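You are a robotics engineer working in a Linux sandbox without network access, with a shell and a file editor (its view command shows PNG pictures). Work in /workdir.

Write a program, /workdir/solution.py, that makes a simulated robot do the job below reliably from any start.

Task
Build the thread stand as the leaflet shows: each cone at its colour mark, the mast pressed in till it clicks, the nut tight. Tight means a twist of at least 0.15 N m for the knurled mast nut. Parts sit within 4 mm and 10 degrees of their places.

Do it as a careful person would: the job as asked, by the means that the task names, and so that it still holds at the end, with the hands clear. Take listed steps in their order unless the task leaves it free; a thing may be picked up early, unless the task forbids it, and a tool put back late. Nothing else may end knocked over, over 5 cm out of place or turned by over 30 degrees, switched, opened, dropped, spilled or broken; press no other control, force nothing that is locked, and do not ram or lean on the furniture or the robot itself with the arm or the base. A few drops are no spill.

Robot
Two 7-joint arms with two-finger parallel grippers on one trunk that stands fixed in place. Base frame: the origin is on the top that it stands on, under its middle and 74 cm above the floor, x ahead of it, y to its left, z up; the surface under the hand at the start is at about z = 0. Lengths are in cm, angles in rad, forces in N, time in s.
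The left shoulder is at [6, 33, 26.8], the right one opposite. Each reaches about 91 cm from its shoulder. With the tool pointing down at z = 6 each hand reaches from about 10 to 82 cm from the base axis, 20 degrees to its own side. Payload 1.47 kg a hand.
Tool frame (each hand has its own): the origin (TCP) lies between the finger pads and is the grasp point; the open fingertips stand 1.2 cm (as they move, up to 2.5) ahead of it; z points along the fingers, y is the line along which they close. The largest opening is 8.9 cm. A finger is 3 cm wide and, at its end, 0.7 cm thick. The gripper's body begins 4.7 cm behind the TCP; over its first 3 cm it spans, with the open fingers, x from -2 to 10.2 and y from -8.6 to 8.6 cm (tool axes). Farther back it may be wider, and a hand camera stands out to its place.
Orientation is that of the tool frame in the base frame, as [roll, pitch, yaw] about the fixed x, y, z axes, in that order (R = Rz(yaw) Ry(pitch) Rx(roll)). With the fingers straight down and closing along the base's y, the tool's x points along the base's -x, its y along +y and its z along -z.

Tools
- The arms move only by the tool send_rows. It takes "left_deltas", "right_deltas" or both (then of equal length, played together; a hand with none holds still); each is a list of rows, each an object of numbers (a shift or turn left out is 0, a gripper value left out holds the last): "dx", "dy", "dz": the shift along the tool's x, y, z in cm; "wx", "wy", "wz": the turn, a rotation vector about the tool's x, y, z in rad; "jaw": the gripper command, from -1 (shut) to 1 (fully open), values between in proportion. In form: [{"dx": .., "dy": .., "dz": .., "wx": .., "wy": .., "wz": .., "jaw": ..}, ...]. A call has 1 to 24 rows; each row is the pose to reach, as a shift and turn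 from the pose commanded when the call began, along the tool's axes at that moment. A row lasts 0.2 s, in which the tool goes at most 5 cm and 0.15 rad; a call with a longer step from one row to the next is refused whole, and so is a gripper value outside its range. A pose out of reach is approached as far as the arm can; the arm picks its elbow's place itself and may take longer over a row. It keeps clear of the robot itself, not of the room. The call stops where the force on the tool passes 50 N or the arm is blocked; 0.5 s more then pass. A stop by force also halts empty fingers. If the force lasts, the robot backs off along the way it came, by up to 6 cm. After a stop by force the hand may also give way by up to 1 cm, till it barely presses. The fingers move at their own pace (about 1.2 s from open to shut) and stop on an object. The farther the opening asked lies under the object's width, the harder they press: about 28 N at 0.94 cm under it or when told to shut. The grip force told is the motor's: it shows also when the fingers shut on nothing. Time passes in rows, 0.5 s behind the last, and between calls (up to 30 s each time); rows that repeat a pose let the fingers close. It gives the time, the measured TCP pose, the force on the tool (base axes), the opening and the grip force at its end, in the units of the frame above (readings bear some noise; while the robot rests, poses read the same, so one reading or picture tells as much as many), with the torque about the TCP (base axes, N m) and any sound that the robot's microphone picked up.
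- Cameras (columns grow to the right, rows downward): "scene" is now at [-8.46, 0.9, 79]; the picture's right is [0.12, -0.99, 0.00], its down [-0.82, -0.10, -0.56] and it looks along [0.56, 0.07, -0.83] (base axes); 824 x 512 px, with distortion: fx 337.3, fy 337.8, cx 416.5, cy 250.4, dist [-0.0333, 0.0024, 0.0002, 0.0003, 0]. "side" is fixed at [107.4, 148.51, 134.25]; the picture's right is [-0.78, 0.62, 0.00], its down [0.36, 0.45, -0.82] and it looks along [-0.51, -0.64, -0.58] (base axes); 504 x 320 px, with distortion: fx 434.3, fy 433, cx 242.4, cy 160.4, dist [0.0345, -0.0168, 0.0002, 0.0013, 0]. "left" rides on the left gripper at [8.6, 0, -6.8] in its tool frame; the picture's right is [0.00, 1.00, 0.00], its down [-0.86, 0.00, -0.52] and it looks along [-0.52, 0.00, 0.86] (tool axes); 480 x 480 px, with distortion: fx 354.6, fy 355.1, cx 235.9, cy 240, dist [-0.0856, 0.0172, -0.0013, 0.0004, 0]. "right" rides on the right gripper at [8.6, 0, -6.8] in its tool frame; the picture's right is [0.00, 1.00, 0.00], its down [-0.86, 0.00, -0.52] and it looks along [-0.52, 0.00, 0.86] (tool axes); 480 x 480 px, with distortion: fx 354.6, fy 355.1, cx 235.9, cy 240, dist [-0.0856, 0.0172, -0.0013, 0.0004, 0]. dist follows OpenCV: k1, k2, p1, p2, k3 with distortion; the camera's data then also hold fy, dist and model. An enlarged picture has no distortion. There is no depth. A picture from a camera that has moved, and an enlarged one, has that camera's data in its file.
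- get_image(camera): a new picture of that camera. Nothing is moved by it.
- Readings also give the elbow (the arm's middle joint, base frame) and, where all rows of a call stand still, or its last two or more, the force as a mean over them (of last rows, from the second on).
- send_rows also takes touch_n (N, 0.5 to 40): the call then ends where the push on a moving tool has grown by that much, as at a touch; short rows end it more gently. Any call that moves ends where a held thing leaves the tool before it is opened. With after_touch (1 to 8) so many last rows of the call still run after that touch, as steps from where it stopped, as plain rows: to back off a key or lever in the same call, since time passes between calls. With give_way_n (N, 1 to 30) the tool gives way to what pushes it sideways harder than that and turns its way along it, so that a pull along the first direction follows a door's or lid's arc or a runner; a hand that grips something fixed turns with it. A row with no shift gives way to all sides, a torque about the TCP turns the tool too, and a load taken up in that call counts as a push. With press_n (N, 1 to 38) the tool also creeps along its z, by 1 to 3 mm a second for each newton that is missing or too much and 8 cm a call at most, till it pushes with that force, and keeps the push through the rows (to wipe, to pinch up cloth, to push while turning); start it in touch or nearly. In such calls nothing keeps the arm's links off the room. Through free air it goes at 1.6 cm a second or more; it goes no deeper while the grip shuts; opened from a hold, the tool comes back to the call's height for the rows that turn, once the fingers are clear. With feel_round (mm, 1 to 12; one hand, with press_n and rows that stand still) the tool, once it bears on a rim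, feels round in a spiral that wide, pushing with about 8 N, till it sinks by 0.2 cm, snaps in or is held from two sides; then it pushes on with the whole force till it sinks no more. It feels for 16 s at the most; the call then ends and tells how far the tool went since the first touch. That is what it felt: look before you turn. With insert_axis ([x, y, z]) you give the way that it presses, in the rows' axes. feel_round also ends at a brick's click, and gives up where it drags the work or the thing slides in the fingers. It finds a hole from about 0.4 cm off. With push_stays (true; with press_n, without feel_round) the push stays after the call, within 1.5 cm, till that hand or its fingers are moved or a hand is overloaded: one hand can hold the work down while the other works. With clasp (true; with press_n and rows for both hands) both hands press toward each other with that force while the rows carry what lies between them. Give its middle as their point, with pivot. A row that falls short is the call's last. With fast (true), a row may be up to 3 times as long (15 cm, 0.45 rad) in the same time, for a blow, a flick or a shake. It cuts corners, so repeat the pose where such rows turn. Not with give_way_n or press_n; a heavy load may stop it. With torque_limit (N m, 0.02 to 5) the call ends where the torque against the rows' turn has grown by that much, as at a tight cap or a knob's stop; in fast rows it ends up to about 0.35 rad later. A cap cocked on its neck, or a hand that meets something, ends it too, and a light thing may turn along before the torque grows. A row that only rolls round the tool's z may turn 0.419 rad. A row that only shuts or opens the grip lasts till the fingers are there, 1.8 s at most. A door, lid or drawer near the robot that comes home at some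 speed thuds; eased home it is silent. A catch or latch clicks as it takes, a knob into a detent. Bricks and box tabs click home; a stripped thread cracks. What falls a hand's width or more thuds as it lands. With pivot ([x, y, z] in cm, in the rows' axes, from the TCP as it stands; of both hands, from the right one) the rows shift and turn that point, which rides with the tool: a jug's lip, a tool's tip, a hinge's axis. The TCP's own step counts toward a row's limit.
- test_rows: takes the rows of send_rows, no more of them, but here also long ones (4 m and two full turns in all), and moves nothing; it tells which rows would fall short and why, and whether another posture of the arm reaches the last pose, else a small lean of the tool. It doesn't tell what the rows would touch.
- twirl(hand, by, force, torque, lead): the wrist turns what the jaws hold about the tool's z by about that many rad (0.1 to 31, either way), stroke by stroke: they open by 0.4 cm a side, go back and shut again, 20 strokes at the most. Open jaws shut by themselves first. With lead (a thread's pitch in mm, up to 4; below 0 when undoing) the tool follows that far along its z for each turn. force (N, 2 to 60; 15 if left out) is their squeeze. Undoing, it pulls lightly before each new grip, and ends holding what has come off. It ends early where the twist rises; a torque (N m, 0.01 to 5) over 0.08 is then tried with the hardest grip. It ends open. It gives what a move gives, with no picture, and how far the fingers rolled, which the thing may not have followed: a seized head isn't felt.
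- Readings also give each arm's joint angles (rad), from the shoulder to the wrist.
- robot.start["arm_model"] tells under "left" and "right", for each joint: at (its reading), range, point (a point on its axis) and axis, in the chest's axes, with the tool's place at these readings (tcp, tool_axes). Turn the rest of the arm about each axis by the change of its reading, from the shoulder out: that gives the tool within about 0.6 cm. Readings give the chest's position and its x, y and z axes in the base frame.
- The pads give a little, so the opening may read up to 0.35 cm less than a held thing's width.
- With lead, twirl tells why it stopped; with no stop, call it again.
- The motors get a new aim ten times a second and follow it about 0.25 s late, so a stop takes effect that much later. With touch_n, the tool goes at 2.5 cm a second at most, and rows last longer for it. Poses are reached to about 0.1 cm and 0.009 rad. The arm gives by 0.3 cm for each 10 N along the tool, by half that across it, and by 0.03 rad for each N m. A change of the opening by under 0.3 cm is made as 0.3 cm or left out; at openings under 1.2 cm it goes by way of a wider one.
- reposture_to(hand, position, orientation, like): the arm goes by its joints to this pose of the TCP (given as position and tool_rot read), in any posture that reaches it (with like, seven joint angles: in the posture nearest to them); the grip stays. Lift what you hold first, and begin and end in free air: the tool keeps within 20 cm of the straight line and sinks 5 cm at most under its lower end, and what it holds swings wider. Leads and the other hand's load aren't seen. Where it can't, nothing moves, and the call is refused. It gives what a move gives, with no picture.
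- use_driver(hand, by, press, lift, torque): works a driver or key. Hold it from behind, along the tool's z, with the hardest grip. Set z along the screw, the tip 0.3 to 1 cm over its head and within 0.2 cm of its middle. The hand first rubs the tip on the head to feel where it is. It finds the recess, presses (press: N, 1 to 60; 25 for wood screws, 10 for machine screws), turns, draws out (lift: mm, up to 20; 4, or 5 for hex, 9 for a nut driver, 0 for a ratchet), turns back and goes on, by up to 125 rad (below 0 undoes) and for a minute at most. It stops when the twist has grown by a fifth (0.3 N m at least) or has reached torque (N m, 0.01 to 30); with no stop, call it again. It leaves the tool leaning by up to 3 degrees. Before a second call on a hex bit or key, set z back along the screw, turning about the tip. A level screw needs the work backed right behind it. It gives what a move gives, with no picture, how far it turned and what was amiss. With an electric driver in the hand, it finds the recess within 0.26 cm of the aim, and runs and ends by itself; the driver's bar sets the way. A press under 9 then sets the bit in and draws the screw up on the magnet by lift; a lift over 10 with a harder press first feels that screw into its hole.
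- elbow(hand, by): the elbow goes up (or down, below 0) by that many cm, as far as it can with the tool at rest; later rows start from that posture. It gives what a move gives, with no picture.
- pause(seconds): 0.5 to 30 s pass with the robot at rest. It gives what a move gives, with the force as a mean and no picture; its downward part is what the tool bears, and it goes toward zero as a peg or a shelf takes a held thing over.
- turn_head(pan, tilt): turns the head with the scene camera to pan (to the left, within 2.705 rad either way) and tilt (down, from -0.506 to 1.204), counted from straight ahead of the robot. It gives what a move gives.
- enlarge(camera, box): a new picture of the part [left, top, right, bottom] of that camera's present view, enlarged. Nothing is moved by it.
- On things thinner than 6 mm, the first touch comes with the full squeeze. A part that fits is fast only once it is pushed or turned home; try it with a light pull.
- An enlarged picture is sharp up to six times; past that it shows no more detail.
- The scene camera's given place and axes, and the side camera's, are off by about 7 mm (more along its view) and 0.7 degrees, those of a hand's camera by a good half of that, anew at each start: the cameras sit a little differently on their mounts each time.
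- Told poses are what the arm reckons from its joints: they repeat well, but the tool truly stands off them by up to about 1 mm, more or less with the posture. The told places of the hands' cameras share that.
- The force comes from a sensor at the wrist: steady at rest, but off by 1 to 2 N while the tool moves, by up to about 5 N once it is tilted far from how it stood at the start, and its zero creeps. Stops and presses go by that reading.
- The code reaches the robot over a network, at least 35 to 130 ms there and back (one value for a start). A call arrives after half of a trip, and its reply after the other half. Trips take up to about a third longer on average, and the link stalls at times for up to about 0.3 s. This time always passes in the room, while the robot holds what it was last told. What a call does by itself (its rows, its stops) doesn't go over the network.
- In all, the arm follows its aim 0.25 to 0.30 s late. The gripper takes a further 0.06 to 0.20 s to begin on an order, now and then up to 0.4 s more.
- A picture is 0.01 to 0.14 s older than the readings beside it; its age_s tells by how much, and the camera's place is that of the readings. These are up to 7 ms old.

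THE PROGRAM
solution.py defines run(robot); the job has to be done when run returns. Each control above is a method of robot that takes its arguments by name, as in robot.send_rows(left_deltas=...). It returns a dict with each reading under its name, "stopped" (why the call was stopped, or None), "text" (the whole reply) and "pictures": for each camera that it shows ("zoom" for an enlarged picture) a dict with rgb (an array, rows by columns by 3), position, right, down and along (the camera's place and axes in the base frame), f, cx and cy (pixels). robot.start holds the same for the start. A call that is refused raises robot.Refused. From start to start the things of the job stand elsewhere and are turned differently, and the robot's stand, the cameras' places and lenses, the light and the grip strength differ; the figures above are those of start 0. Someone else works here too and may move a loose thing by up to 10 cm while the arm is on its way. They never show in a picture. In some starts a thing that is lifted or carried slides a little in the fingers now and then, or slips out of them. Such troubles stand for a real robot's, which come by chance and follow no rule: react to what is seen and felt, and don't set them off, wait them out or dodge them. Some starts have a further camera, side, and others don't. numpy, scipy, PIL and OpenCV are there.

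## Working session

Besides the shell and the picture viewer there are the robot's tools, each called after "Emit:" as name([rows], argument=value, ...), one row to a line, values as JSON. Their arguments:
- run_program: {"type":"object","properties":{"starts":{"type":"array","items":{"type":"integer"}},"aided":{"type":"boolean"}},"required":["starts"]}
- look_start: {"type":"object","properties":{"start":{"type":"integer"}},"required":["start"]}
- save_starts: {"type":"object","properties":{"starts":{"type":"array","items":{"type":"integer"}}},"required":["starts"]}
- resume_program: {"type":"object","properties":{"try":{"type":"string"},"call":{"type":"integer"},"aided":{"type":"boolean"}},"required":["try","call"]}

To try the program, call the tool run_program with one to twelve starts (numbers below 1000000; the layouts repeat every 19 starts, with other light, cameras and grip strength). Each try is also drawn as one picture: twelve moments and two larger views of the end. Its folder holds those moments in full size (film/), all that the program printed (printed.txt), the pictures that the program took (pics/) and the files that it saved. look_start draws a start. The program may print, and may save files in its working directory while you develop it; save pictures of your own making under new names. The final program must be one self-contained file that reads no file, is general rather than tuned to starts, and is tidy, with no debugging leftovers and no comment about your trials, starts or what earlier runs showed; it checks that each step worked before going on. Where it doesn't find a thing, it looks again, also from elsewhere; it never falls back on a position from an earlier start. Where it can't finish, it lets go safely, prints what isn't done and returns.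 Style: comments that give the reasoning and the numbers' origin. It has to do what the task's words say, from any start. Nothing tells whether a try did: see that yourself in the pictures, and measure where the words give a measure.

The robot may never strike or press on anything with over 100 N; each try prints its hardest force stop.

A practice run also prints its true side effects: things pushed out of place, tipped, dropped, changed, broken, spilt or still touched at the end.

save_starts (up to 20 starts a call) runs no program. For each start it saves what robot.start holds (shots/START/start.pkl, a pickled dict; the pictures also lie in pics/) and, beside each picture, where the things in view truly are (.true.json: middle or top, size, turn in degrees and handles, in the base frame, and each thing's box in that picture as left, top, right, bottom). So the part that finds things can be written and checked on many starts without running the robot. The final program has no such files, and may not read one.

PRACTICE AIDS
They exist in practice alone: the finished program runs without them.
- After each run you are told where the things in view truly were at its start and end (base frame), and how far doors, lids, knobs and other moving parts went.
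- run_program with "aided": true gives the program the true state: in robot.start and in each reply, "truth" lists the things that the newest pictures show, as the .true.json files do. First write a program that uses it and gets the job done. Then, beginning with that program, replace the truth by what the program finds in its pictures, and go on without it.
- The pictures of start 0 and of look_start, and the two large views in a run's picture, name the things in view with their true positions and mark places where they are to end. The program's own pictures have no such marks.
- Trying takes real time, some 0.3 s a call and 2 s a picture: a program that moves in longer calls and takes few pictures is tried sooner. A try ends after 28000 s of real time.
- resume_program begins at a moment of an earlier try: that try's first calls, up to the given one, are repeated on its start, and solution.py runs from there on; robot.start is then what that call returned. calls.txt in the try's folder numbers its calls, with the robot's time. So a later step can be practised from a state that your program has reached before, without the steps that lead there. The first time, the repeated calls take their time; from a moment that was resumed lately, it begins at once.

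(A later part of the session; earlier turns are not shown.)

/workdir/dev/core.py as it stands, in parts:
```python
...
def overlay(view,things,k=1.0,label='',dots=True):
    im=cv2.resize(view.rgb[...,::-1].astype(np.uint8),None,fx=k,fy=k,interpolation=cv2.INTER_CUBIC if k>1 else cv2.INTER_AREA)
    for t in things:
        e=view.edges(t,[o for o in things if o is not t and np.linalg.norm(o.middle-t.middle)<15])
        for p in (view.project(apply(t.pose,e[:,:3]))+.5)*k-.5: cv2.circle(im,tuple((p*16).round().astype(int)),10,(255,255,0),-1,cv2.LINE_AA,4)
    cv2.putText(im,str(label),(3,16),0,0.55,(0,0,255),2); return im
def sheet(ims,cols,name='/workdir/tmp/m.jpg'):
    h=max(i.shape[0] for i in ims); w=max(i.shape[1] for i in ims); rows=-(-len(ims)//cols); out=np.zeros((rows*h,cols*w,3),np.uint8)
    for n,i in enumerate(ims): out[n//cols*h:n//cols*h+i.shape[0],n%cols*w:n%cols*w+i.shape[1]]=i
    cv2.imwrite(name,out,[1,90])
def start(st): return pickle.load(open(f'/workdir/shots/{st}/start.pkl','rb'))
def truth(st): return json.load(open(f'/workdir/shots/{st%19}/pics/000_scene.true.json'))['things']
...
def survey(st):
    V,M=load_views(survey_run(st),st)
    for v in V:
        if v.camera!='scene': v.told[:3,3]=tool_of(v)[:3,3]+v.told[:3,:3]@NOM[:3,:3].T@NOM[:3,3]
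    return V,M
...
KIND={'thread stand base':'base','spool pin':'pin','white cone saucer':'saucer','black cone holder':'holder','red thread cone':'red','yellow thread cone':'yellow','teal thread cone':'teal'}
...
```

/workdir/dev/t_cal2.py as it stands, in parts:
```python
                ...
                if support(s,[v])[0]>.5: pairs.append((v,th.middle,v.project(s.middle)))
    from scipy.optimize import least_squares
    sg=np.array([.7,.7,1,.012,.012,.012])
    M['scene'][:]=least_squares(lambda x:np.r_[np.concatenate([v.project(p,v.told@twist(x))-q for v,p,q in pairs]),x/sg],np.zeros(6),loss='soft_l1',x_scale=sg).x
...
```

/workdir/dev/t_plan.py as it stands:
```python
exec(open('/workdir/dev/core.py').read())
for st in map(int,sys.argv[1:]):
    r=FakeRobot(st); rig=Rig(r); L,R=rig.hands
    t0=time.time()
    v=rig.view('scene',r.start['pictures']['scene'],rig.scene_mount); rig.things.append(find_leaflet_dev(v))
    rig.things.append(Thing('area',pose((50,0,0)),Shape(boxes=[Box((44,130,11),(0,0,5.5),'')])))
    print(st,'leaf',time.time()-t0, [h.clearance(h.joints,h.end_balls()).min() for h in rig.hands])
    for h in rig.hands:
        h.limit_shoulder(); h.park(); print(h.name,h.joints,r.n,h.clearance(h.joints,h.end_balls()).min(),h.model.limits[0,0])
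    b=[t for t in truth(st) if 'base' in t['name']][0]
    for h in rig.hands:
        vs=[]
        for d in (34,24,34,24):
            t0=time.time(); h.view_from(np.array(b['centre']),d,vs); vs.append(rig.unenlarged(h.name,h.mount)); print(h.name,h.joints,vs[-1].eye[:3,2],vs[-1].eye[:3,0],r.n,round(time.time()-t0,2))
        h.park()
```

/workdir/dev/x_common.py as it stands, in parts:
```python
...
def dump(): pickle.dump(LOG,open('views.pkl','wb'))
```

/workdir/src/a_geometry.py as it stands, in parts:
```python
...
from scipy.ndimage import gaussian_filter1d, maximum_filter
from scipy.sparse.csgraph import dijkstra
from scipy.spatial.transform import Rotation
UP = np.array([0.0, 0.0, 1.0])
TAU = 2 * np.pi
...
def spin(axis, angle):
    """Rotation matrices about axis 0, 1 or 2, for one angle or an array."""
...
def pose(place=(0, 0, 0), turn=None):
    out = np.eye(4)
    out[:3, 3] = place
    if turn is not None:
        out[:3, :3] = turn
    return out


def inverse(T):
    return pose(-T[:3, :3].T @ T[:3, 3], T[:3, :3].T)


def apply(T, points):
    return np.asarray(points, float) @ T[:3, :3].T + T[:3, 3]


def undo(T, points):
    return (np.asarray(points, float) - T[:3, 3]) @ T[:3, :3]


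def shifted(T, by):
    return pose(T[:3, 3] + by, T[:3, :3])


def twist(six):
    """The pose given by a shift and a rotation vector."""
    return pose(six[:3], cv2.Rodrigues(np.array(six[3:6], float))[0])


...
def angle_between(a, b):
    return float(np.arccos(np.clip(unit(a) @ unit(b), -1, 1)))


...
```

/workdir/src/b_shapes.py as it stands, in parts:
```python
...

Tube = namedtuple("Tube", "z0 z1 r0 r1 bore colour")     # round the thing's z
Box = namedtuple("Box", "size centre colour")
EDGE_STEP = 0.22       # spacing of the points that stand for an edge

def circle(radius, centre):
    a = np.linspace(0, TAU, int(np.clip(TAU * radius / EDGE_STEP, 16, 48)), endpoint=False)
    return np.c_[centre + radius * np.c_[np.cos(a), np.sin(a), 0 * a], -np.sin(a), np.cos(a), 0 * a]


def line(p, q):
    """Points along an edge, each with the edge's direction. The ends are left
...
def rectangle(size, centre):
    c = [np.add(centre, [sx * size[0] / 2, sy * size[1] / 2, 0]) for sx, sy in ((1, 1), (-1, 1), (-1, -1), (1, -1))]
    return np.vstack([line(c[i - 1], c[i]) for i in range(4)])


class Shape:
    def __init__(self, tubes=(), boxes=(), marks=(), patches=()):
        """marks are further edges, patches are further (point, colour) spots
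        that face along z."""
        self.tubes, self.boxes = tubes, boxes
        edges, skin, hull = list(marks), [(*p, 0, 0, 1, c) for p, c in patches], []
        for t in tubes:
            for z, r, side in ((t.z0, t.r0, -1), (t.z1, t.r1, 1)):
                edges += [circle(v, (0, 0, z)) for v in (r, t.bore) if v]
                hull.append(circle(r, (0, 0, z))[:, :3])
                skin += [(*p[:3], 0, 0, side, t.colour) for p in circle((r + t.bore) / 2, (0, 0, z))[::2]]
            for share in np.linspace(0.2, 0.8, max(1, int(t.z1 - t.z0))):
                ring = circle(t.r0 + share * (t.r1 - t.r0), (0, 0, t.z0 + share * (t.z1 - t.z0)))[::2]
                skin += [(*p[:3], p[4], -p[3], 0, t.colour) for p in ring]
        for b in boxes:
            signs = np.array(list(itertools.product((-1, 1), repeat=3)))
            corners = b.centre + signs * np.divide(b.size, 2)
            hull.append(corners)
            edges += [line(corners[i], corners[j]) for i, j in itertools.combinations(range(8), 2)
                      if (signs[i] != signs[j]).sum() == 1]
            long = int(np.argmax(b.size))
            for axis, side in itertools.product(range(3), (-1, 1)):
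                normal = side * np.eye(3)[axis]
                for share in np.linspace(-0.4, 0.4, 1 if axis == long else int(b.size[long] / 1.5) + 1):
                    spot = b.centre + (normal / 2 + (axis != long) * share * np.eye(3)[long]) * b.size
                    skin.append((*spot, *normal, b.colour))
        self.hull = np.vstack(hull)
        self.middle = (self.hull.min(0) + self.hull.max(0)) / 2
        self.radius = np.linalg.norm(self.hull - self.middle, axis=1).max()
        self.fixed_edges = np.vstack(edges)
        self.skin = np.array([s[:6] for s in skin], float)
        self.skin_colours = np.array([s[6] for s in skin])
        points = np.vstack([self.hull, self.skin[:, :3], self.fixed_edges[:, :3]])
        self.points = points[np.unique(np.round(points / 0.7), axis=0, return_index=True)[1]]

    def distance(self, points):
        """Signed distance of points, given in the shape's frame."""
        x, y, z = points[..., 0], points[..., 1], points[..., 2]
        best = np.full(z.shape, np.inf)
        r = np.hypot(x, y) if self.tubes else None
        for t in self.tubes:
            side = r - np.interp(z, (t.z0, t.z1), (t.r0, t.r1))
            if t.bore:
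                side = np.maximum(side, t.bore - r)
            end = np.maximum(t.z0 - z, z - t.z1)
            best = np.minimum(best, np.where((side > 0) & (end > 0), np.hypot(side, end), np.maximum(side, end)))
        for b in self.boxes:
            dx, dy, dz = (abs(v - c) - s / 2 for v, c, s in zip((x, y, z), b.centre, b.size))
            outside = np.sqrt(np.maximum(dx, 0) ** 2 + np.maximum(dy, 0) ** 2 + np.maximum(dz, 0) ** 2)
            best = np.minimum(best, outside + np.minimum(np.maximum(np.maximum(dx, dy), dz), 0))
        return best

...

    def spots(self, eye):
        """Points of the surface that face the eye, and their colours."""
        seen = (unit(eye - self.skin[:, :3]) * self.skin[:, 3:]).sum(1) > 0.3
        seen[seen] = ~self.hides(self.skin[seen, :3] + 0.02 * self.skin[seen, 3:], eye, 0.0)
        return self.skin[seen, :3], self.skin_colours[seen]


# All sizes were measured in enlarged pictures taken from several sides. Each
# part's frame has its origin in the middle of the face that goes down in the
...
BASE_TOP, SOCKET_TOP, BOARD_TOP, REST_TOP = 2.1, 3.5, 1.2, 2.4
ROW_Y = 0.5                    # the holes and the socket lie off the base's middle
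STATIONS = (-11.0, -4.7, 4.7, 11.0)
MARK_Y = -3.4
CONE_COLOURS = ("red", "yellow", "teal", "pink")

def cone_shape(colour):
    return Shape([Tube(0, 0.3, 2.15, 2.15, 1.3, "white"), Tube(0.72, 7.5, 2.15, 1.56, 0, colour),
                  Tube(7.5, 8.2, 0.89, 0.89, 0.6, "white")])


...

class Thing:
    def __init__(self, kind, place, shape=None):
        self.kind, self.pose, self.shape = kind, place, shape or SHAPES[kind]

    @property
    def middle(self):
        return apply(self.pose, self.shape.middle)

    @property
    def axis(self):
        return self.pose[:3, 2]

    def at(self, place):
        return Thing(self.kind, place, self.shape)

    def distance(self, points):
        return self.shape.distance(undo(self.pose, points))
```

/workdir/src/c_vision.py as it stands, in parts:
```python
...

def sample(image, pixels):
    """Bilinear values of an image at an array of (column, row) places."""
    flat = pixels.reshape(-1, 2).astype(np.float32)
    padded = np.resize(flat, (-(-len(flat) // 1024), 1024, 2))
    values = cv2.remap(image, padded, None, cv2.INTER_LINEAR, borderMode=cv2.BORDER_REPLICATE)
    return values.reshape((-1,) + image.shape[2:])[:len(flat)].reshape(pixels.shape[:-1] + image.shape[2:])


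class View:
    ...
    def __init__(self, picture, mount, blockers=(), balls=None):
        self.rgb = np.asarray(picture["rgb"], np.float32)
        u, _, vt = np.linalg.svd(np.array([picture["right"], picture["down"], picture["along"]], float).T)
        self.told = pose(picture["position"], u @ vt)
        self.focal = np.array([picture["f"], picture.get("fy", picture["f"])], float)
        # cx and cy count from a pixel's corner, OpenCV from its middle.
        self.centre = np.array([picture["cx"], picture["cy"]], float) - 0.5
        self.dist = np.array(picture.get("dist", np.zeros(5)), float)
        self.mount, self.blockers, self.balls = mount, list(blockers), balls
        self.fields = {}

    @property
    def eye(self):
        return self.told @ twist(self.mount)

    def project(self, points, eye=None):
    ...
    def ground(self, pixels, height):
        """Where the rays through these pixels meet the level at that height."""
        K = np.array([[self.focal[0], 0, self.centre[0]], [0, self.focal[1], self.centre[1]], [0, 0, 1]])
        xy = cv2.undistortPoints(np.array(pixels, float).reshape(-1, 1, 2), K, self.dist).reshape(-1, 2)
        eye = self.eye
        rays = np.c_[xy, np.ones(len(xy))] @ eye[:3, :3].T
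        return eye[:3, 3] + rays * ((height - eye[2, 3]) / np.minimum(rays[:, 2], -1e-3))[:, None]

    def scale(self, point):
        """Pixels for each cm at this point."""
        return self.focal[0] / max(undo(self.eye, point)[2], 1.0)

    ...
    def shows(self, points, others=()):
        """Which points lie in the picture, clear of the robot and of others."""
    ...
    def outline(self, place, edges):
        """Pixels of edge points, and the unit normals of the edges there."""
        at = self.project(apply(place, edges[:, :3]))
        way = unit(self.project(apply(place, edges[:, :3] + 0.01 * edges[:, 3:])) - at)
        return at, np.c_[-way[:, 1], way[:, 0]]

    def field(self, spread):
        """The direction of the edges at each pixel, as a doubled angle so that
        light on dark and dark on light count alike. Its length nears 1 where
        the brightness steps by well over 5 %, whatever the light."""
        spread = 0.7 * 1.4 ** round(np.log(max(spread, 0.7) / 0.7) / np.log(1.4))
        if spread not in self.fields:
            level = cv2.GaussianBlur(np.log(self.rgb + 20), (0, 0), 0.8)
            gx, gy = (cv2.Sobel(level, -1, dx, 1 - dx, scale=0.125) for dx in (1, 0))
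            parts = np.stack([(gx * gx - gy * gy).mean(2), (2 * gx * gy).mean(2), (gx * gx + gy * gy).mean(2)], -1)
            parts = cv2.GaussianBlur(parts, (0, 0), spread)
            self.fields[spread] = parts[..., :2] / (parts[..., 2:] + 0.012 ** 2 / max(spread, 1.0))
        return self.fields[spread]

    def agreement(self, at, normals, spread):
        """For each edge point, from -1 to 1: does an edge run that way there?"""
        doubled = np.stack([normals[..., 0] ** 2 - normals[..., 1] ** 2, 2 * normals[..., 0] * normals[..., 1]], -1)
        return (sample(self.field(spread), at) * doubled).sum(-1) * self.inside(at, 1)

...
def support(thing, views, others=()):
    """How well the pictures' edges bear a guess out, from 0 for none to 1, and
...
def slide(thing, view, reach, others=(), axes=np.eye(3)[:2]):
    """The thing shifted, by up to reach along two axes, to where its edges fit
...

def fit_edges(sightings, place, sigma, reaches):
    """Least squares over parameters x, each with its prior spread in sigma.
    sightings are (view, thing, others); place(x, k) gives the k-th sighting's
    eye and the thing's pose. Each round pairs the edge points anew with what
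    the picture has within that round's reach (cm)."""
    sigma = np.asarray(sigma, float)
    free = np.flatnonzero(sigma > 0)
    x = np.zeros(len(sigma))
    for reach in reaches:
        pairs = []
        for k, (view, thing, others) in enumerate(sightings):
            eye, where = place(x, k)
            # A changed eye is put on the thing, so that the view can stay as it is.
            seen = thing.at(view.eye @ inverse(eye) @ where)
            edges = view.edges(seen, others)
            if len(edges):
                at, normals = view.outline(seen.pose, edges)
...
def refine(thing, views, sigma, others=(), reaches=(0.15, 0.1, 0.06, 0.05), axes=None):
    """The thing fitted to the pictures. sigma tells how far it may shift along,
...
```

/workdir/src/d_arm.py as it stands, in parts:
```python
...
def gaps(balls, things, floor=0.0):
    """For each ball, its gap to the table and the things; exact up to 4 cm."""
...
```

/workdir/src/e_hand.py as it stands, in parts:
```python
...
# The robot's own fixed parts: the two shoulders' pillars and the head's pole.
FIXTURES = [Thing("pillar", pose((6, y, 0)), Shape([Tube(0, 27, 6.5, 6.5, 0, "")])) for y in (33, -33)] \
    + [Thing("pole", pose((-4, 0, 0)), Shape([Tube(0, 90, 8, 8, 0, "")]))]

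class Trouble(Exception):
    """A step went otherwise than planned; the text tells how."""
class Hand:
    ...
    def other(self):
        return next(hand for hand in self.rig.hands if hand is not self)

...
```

```bash
cd /workdir && python3 - <<'E'
p='src/b_shapes.py'; s=open(p).read()
i=s.index('class Shape:'); j=s.index('    def distance(self, points):')
s=s[:i]+'''class Shape:
    def __init__(self, colour="", tubes=(), boxes=(), marks=()):
        """The first tube or box has the colour; marks are further edges."""
        self.colour, self.tubes, self.boxes = colour, tubes, boxes
        edges, fill, hull = list(marks), [], []
        for b in boxes:
            signs = np.array(list(itertools.product((-1, 1), repeat=3)))
            corners = b.centre + signs * np.divide(b.size, 2)
            hull.append(corners)
            edges += [line(corners[i], corners[j]) for i, j in itertools.combinations(range(8), 2)
                      if (signs[i] != signs[j]).sum() == 1]
            ticks = [np.linspace(0.8 - side / 2, side / 2 - 0.8, min(int(side / 1.5), 7)) if side > 3 else [0]
                     for side in b.size]
            fill.append(np.array(list(itertools.product(*ticks))) + b.centre)
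        for t in tubes:
            for z, r in ((t.z0, t.r0), (t.z1, t.r1)):
                edges += [circle(v, (0, 0, z)) for v in (r, t.bore) if v]
                hull.append(circle(r, (0, 0, z))[:, :3])
            levels = np.linspace(0, 1, int(t.z1 - t.z0) // 2 + 3)[1:-1]
            fill.append(np.vstack([(t.z0 + share * (t.z1 - t.z0)) * UP
                                   + 0.75 * (t.r0 + share * (t.r1 - t.r0)) * spin(2, np.arange(8) * TAU / 8)[:, 0]
                                   for share in levels]))
        self.hull = np.vstack(hull)
        self.middle = (self.hull.min(0) + self.hull.max(0)) / 2
        self.radius = np.linalg.norm(self.hull - self.middle, axis=1).max()
        self.fixed_edges = np.vstack(edges)
        self.core = fill[0]              # points that show the colour from any side
        flanks = [np.linspace(circle(t.r0, (0, 0, t.z0))[::2, :3][k % 8 * len(circle(t.r0, (0, 0, 0))) // 16],
                              circle(t.r1, (0, 0, t.z1))[::2, :3][k % 8 * len(circle(t.r1, (0, 0, 0))) // 16], 9)
                  for t in tubes for k in range(8)]
        points = np.vstack([self.hull, self.fixed_edges[:, :3], *flanks])
        self.points = points[np.unique(np.round(points / 0.7), axis=0, return_index=True)[1]]

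'''+s[j:]
s=s.replace('''        flanks = [np.linspace(circle(t.r0, (0, 0, t.z0))[::2, :3][k % 8 * len(circle(t.r0, (0, 0, 0))) // 16],
                              circle(t.r1, (0, 0, t.z1))[::2, :3][k % 8 * len(circle(t.r1, (0, 0, 0))) // 16], 9)
                  for t in tubes for k in range(8)]
''','''        flanks = [np.linspace(t.r0 * out + t.z0 * UP, t.r1 * out + t.z1 * UP, 9) for t in tubes for out in AROUND]
''').replace('''            fill.append(np.vstack([(t.z0 + share * (t.z1 - t.z0)) * UP
                                   + 0.75 * (t.r0 + share * (t.r1 - t.r0)) * spin(2, np.arange(8) * TAU / 8)[:, 0]
                                   for share in levels]))
''','''            fill.append(np.vstack([(t.z0 + share * (t.z1 - t.z0)) * UP + 0.75 * (t.r0 + share * (t.r1 - t.r0)) * AROUND
                                   for share in levels]))
''')
s=s.replace('''Tube = namedtuple("Tube", "z0 z1 r0 r1 bore colour")     # round the thing's z
Box = namedtuple("Box", "size centre colour")
''','''Tube = namedtuple("Tube", "z0 z1 r0 r1 bore")     # round the thing's z
Box = namedtuple("Box", "size centre")
AROUND = spin(2, np.arange(8) * TAU / 8)[:, 0]
''')
i=s.index('    def spots(self'); j=s.index('# All sizes were')
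s=s[:i].rstrip()+'\n\n\n'+s[j:]
i=s.index('def cone_shape'); j=s.index('class Thing')
s=s[:i].rstrip()+'''
CUP_PLACES = [(-10.7, y, BOARD_TOP) for y in (-9.6, -3.2, 3.2, 9.6)]      # in a board's frame
REST_PLACES = [(8.6, y, BOARD_TOP) for y in (-6.5, 6.5)]

SHAPES = {
    "base": Shape("slate", boxes=[Box((29, 9, 1.8), (0, 0, 1.2)), Box((3.22, 2.42, 1.4), (0, ROW_Y, 2.8))],
                  marks=[circle(0.86, (x, ROW_Y, BASE_TOP + 0.03)) for x in STATIONS]
                  + [rectangle((3.2, 1.4), (x, MARK_Y, BASE_TOP + 0.05)) for x in STATIONS]
                  + [rectangle((2.14, 1.34), (0, ROW_Y, SOCKET_TOP))]),
    "pin": Shape("steel", [Tube(0.06, 8.94, 0.5, 0.5, 0)], marks=[circle(0.38, (0, 0, 0)), circle(0.38, (0, 0, 9))]),
    "saucer": Shape("white", [Tube(0, 0.25, 2.37, 2.37, 0.55), Tube(0, 1.2, 2.6, 2.6, 2.37)]),
    "holder": Shape("black", [Tube(0, 3.4, 1.2, 0.85, 0.55)]),
    **{colour: Shape(colour, [Tube(0.72, 7.5, 2.15, 1.56, 0), Tube(0, 0.3, 2.15, 2.15, 1.3),
                              Tube(7.5, 8.2, 0.89, 0.89, 0.6)]) for colour in CONE_COLOURS},
    "mast": Shape("grey", [Tube(17.5, 18.85, 0.3, 0.3, 0)],
                  [Box((1.8, 1.0, 16.5), (0, 0, 8.25)), Box((1.2, 0.8, 1.0), (0, 0, 17.0))]),
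    "guide": Shape("slate", boxes=[Box((24.4, 1.8, 0.6), (0, 0, 0.3)), Box((2.8, 2.2, 1.0), (0, 0, 0.5))],
                   marks=[circle(0.62, (x, 0, 0.72)) for x in STATIONS] + [rectangle((1.28, 0.88), (0, 0, 1.0))]),
    "nut": Shape("brass", [Tube(0.7, 1.92, 1.3, 1.3, 0.31), Tube(0, 0.7, 0.8, 0.8, 0.31)]),
    "board": Shape("felt", boxes=[Box((29.4, 25.6, BOARD_TOP), (0, 0, BOARD_TOP / 2))],
                   marks=[rectangle((28.0, 24.2), (0, 0, BOARD_TOP))]),
    "cup": Shape("brown", [Tube(0, 1.6, 1.1, 1.1, 0.58)]),
    "rest": Shape("brown", boxes=[Box((9.4, 0.9, 1.2), (0, 0, 0.6))]),
    # An A3 sheet on a card. Its frame has x across the sheet and z up along it.
    "leaflet": Shape(boxes=[Box((42, 0.4, 29.7), (0, 0, 14.85))]),
}


'''+s[j:]
open(p,'w').write(s)
p='src/e_hand.py'; s=open(p).read()
s=s.replace('Shape([Tube(0, 27, 6.5, 6.5, 0, "")])','Shape(tubes=[Tube(0, 27, 6.5, 6.5, 0)])').replace('Shape([Tube(0, 90, 8, 8, 0, "")])','Shape(tubes=[Tube(0, 90, 8, 8, 0)])')
open(p,'w').write(s)
p='src/c_vision.py'; s=open(p).read()
s=s.replace('''def sample(image''','''# Ranges of log(red / green), log(blue / green) and log(green), each less the
# bare table's, which takes out a camera's colour cast and brightness. They
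# hold nineteen in twenty of the values measured on the parts.
COLOURS = {
    "white": ((-0.14, -0.08), (0.17, 0.26), (-0.15, 0.6)),
    "grey": ((-0.22, -0.10), (0.21, 0.40), (-0.75, 0.1)),
    "steel": ((-0.16, -0.07), (0.15, 0.32), (-0.6, 0.7)),
    "slate": ((-0.18, -0.04), (0.15, 0.35), (-1.25, -0.5)),
    "black": ((-0.16, -0.03), (0.12, 0.32), (-2.5, -0.95)),
    "felt": ((-0.09, -0.035), (0.06, 0.16), (-0.5, 0.1)),
    "brown": ((0.08, 0.17), (-0.14, 0.0), (-0.75, -0.1)),
    "brass": ((-0.08, 0.22), (-0.9, -0.2), (-1.7, 0.6)),
    "red": ((0.40, 1.2), (0.15, 0.5), (-1.7, -0.3)),
    "yellow": ((0.03, 0.2), (-1.1, -0.26), (-0.85, 0.3)),
    "teal": ((-1.3, -0.33), (0.1, 0.32), (-1.2, 0.1)),
    "pink": ((0.12, 0.34), (0.27, 0.52), (-0.9, 0.25)),
}
TABLE = ((24.0, 69.0), (-73.0, 73.0))       # the part of the top that lies before the leaflet


def table_grid(step):
    return np.stack(np.meshgrid(*(np.arange(*span, step) for span in TABLE), 0), -1).reshape(-1, 3)


def sample(image''')
s=s.replace('''        self.fields = {}
''','''        self.fields, self.tints = {}, None
''')
s=s.replace('''    def field(self, spread):''','''    def likeness(self, colour):
        """For each pixel, from 0 to 1, how well it has that colour."""
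        if self.tints is None:
            level = np.log(cv2.GaussianBlur(self.rgb, (0, 0), 1.0) + 10)
            tints = np.stack([level[..., 0] - level[..., 1], level[..., 2] - level[..., 1], level[..., 1]], -1)
            places = table_grid(1.5)
            places = places[self.shows(places)]
            top = sample(tints, self.project(places)) if len(places) > 20 else tints[::9, ::9].reshape(-1, 3)
            # Bare wood is the warmest wide area; only small parts are warmer.
            order = np.argsort(top[:, 0] - top[:, 1])
            self.tints = tints - np.median(top[order[int(0.65 * len(top)):int(0.92 * len(top))]], 0)
        low, high = np.array(COLOURS[colour], np.float32).T
        off = np.maximum(np.maximum(low - self.tints, self.tints - high), 0) / np.float32([0.025, 0.035, 0.15])
        return np.exp(-(off ** 2).sum(2))

    def field(self, spread):''')
open(p,'w').write(s)
E
sed -i "s/Shape(boxes=\[Box((44,130,11),(0,0,5.5),'')\])/Shape(boxes=[Box((44,130,11),(0,0,5.5))])/" dev/x_survey.py dev/t_plan.py
cat > src/f_find.py <<'E'


# ---------------------------------------------------------------------------
# Finding things without knowing where they are.
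# ---------------------------------------------------------------------------

BEARERS = ("board", "base", "rest")       # what a loose part may lie on
SURE = 0.55            # edge support of a right fit is over 0.7, of a wrong one under 0.45


def lies(kind):
    """The turns in which a thing of this kind can come to rest."""
    def headings(count, whole=TAU):
        return spin(2, np.arange(count) * whole / count)

    upright, over, on_side = np.eye(3)[None], spin(0, [np.pi]), spin(0, np.pi / 2)
    if kind == "board":
        return headings(60, np.pi)
    if kind == "base":
        return headings(90)
    if kind == "mast":
        return np.concatenate([headings(72) @ on_side, headings(72) @ spin(1, np.pi / 2)])
    if kind == "guide":
        return np.concatenate([headings(48, np.pi), headings(48, np.pi) @ over, headings(96) @ on_side])
    if kind == "saucer":         # it may hang over a board's edge
        return np.concatenate([upright, over, headings(8) @ spin(0, 0.33), headings(8) @ spin(0, 2.8)])
    if kind == "pin":
        return headings(24, np.pi) @ on_side
    if kind == "nut":
        return np.concatenate([upright, over, headings(16) @ on_side, headings(8) @ spin(0, 0.8)])
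    return np.concatenate([upright, over, headings(20) @ spin(0, 1.65), headings(20) @ spin(0, 1.3)])


def ground_height(places, known):
    """The height of the table, or of what lies flat on it, at these places."""
    height = np.zeros(places.shape[:-1])
    for thing in known:
        if thing.kind in BEARERS:
            own, (size, centre) = undo(thing.pose, places), thing.shape.boxes[0]
            inside = (abs(own[..., 0]) < size[0] / 2) & (abs(own[..., 1]) < size[1] / 2)
            height = np.maximum(height, inside * (thing.pose[2, 3] + centre[2] + size[2] / 2))
    return height


def near(thing, things, gap=14.0):
    """The others that may hide part of a thing or touch it."""
    return [other for other in things if other is not thing and other.kind != "leaflet"
            and np.linalg.norm(other.middle - thing.middle) < gap + other.shape.radius + thing.shape.radius / 2]


def hiders(thing, things):
    return [other for other in near(thing, things) if other.kind not in ("board", "rest")]


def colouring(thing, views, others=()):
    """The share of a thing that has its colour in the pictures."""
    core = apply(thing.pose, thing.shape.core)
    values = [sample(view.likeness(thing.shape.colour), view.project(core[seen]))
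              for view in views for seen in [view.shows(core, others)] if seen.any()]
    return float(np.concatenate(values).mean()) if values else 0.0


def search(kind, views, known, count=1):
    """Up to count things of a kind that are not known yet. Colour tells where
    to try, each lie of the shape is laid down there, and the edges decide."""
    shape, turns, known = SHAPES[kind], lies(kind), list(known)
    step = max(0.35, shape.radius / 16)
    seeds = table_grid(step)
    seeds[:, 2] = ground_height(seeds, known) + 1.0
    solid = [thing for thing in known if thing.kind not in BEARERS]
    masks = [view.likeness(shape.colour) for view in views]

    # Places where most of the pictures that show them have the colour nearby.
    inside = np.array([view.inside(view.project(seeds)) for view in views])
    hits = np.array([sample(maximum_filter(mask, int(1.6 * view.scale(view.ground(view.centre, 0)[0])) + 1),
                            view.project(seeds)) > 0.6 for view, mask in zip(views, masks)])
    seeds = seeds[(hits & inside).sum(0) >= np.maximum(0.4 * inside.sum(0), 1)]
    if len(seeds):
        seeds = seeds[gaps(np.c_[seeds, np.zeros(len(seeds))], solid, -np.inf) > 0.2]
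    shown = np.array([view.shows(seeds, solid) for view in views])
    seeds, shown = seeds[shown.any(0)], shown[:, shown.any(0)]
    if not len(seeds):
        return []

    middles, colour = np.tile(seeds, (len(turns), 1, 1)), np.zeros((len(turns), len(seeds)))
    for i, turn in enumerate(turns):
        feet = (shape.points - shape.middle) @ turn.T
        feet = feet[feet[:, 2] < feet[:, 2].min() + 1.5]
        feet = feet[np.argsort(feet[:, 2])[::len(feet) // 40 + 1]]
        middles[i, :, 2] = (ground_height(seeds[:, None] + 0.8 * feet, known) - feet[:, 2]).max(1)
        core = middles[i, :, None] + (shape.core - shape.middle) @ turn.T
        for view, mask, seen in zip(views, masks, shown):
            if seen.any():
                colour[i, seen] += sample(mask, view.project(core[seen])).mean(1)
    colour /= shown.sum(0)
    # The base has some parts' colours, so places on it are tried last.
    turn_of = np.where(abs(seeds[:, 2] - 1 - BASE_TOP) < 0.2, 0.5, 1.0)

    found = []
    for _ in range(count + 10):
        best = (colour.max(0) * turn_of).argmax()
        if len(found) == count or colour[:, best].max() < 0.25:
            break
        close = np.linalg.norm(seeds[:, :2] - seeds[best, :2], axis=1) < 1.3 + 0.2 * shape.radius
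        here = [view for view, seen in zip(views, shown) if seen[best]]
        guesses = []
        for i in np.argsort(-colour[:, close].max(1))[:45]:
            some = np.flatnonzero(close)[np.argsort(-colour[i, close])[:25]]
            guess = Thing(kind, pose(middles[i, some[0]] - turns[i] @ shape.middle, turns[i]))
            shifts, score = middles[i, some] - guess.middle, 0.5 * colour[i, some]
            for view in here:
                edges = shape.edges(undo(guess.pose, view.eye[:3, 3]))
                edges = edges[::len(edges) // 80 + 1]
                at = view.project(apply(guess.pose, edges[:, :3]) + shifts[:, None])
                spread = 0.4 * step * view.scale(guess.middle)
                score += view.agreement(at, view.outline(guess.pose, edges)[1], spread).mean(1) / len(here)
            guesses.append((score.max(), guess.at(shifted(guess.pose, shifts[score.argmax()]))))
        fits = []
        for _, guess in sorted(guesses, key=lambda pair: -pair[0])[:4]:
            others = hiders(guess, known)
            flat = kind in BEARERS
            sigma = [1, 1, 0, 0, 0, 0.05] if flat else [0.5, 0.5, 0.3, 0.15, 0.15, 0.15]
            fit = refine(guess, here, sigma, others, step * np.array([1.2, 0.8, 0.5, 0.3]))
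            edges = support(fit, here, others)[0]
            sunk = gaps(np.c_[apply(fit.pose, shape.points), np.zeros(len(shape.points))], near(fit, known)).min()
            if edges > SURE * (0.8 if flat else 1) and (flat or -0.55 < sunk < 0.6):
                fits.append((edges + 0.3 * colouring(fit, here, others), fit))
        colour[:, close] = 0
        if fits:
            thing = max(fits, key=lambda pair: pair[0])[1]
            found.append(thing)
            known.append(thing)
            colour[:, thing.distance(np.c_[seeds[:, :2], np.full(len(seeds), thing.middle[2])]) < 0.8] = 0
    return found


def find_leaflet(view):
    """The leaflet leans back by 30 degrees before the robot, facing the work."""
    guesses = [slide(Thing("leaflet", pose((27, 0, 0.3), spin(2, np.pi / 2 + yaw) @ spin(0, -0.53))), view, 9)
               for yaw in np.arange(-0.24, 0.25, 0.02)]
    best = refine(max(guesses, key=lambda guess: support(guess, [view])[0]), [view], [1, 1, 0, 0, 0, 0.03],
                  reaches=(0.6, 0.4, 0.3))
    return best if support(best, [view])[0] > 0.4 else None


def furnishings(board, views):
    """The four pin cups or the two rests that stand on a board."""
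    sets = [[Thing(kind, board.pose @ pose(turn=spin(2, half)) @ pose(place)) for place in places]
            for kind, places in (("cup", CUP_PLACES), ("rest", REST_PLACES)) for half in (0, np.pi)]
    return max(sets, key=lambda things: np.mean([colouring(t, views) + support(t, views)[0] for t in things]))


def calibrate(views, things, mount_sigma, thing_sigma):
    """Find the error of the views' common mount from things of known shape.
    The first thing may move by thing_sigma as well; it is given back."""
    mount, sigma = views[0].mount, np.r_[mount_sigma, thing_sigma]
    frame = pose(things[0].middle)
    sightings = [(view, thing, hiders(thing, things)) for view in views for thing in things
                 if support(thing, [view])[1] > 0.5]

    def place(x, k):
        view, thing, _ = sightings[k]
        moved = frame @ twist(x[6:]) @ inverse(frame) if thing is things[0] else np.eye(4)
        return view.told @ twist(x[:6]), moved @ thing.pose

    # Each sighting is first fitted alone, as the told cameras disagree by up to 2 cm.
    pixels = {}
    for k, (view, thing, others) in enumerate(sightings):
        seen = refine(slide(thing, view, 3.0), [view], [0.5, 0.5, 0.5, 0.02, 0.02, 0.03], others, (0.5, 0.3, 0.15))
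        if support(seen, [view], others)[0] > 0.45:
            pixels[k] = view.project(apply(seen.pose, thing.shape.hull))

    def misses(x):
        off = [sightings[k][0].project(apply(where, sightings[k][1].shape.hull), eye) - at
               for k, at in pixels.items() for eye, where in [place(x, k)]]
        return np.r_[np.ravel(np.vstack(off)) / 3, x / sigma]

    if not pixels:
        raise Trouble("a camera can't be calibrated: it doesn't see the base")
    x = least_squares(misses, np.zeros(12), x_scale=sigma, loss="soft_l1").x
    x = fit_edges(sightings, place, sigma, (0.2, 0.12, 0.08, 0.08), x)
    mount[:] = x[:6]
    return things[0].at(frame @ twist(x[6:]) @ inverse(frame) @ things[0].pose)
E
python3 - <<'E'
p='/workdir/src/c_vision.py'; s=open(p).read()
s=s.replace("def fit_edges(sightings, place, sigma, reaches):","def fit_edges(sightings, place, sigma, reaches, start=None):").replace("    x = np.zeros(len(sigma))\n","    x = np.zeros(len(sigma)) if start is None else start.copy()\n")
s=s.replace('''        low, high = np.array(COLOURS[colour], np.float32).T
        off = np.maximum(np.maximum(low - self.tints, self.tints - high), 0) / np.float32([0.025, 0.035, 0.15])
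        return np.exp(-(off ** 2).sum(2))
''','''        if self.liked[0] != colour:
            low, high = np.array(COLOURS[colour], np.float32).T
            off = np.maximum(np.maximum(low - self.tints, self.tints - high), 0) / np.float32([0.025, 0.035, 0.15])
            self.liked = colour, np.exp(-(off ** 2).sum(2))
        return self.liked[1]
''').replace("self.fields, self.tints = {}, None","self.fields, self.tints, self.liked = {}, None, (None, None)")
open(p,'w').write(s)
p='/workdir/src/a_geometry.py'; s=open(p).read()
s=s.replace("from scipy.sparse","from scipy.optimize import least_squares\nfrom scipy.sparse")
open(p,'w').write(s)
E
cat > dev/t_find.py <<'E'
exec(open('/workdir/dev/core.py').read())
def compare(things,st):
    out=[]
    for o in truth(st):
        k=KIND[o['name']]; c=[t for t in things if t.kind==k]
        if not c: out.append(f'NO {k}'); continue
        t=min(c,key=lambda t:np.linalg.norm(t.middle-o['centre'])); d=np.linalg.norm(t.middle-o['centre']); tilt=np.degrees(angle_between(t.axis,UP))
        if d>0.3 or abs(tilt-o['tilt'])>6: out.append(f"{k}@{o['centre']} d={t.middle-o['centre']} tilt {tilt:.0f}/{o['tilt']}")
    return out
def do(st):
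    V,M=survey(st); t0=time.time(); tm=[]
    leaf=find_leaflet(V[0])
    for v in V: v.blockers=[leaf]
    S=[v for v in V if v.tag=='scene']
    base=search('base',S,[])[0]; boards=search('board',S,[base],2); tm.append(time.time()-t0)
    B=[v for v in V if v.tag=='board']; B=[B[i] for i in (0,1,3,4)]
    for cam in ('left','right'):
        b=calibrate([v for v in V if v.camera==cam and v.tag=='cal'],[base],[.4,.4,.4,.008,.008,.008],[1.5,1.5,.1,.002,.002,.05])
    base=b; nb=[]
    for bd in boards:
        vs=[v for v in B if support(bd,[v])[1]>.4]; nb.append(refine(slide(bd,vs[0],3),vs,[1,1,0,0,0,.03],reaches=(.5,.3,.15,.1)))
    calibrate(S,[base]+nb,[.7,.7,1,.012,.012,.012],[1e-3]*6); tm.append(time.time()-t0)
    W=S+B; known=[leaf,base]+nb
    for bd in nb: known+=furnishings(bd,W)
    for c in [t for t in known if t.kind=='cup']: known.append(refine(Thing('pin',c.pose),W,[.1,.1,0,.02,.02,0],[c]))
    for k,n in (('red',1),('yellow',1),('teal',1),('pink',1),('saucer',4),('holder',4),('guide',1),('mast',1),('nut',1)):
        f=search(k,W,known,n); known+=f; tm.append(time.time()-t0)
        if len(f)<n: print(st,'MISSING',k,n-len(f))
    sup={}
    for t in known[1:]: sup.setdefault(t.kind,[]).append(support(t,W,hiders(t,known))[0])
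    nut=[t for t in known if t.kind=='nut']
    print(st,compare(known,st),'t%.0f'%tm[-1],' '.join('%s%.0f'%(k[:3],100*min(x)) for k,x in sup.items()),'nut',[(n.middle.round(1),n.axis[2].round(2)) for n in nut],flush=True)
    if len(sys.argv)<3: print(np.diff(tm,prepend=0))
    pickle.dump(dict(M=M,things=[(t.kind,t.pose) for t in known]),open(f'/workdir/tmp/found{st}.pkl','wb'))
    return W,known
if __name__=='__main__':
    for st in map(int,sys.argv[1:]): W,known=do(st)
    if len(sys.argv)<3: sheet([overlay(v,known[1:],0.95) for v in (W[0],W[2],W[3],W[5])],2)
E
OMP_NUM_THREADS=1 python3 dev/t_find.py 15
```

```text
15 ['saucer@[57.0, -40.4, 1.8] d=[ 0.16 -0.08 -0.41] tilt 173/7', 'yellow@[34.6, 15.7, 3.2] d=[ 0.21  0.14 -0.23] tilt 76/74'] t33 bas89 boa69 cup59 res35 pin40 red71 yel68 tea69 pin72 sau83 hol89 gui72 mas65 nut73 nut [(array([39.5, 28.9,  2.3]), np.float64(1.0))]
[5.33 3.28 2.35 1.75 1.36 1.95 2.51 4.99 4.25 3.67 1.97]
```

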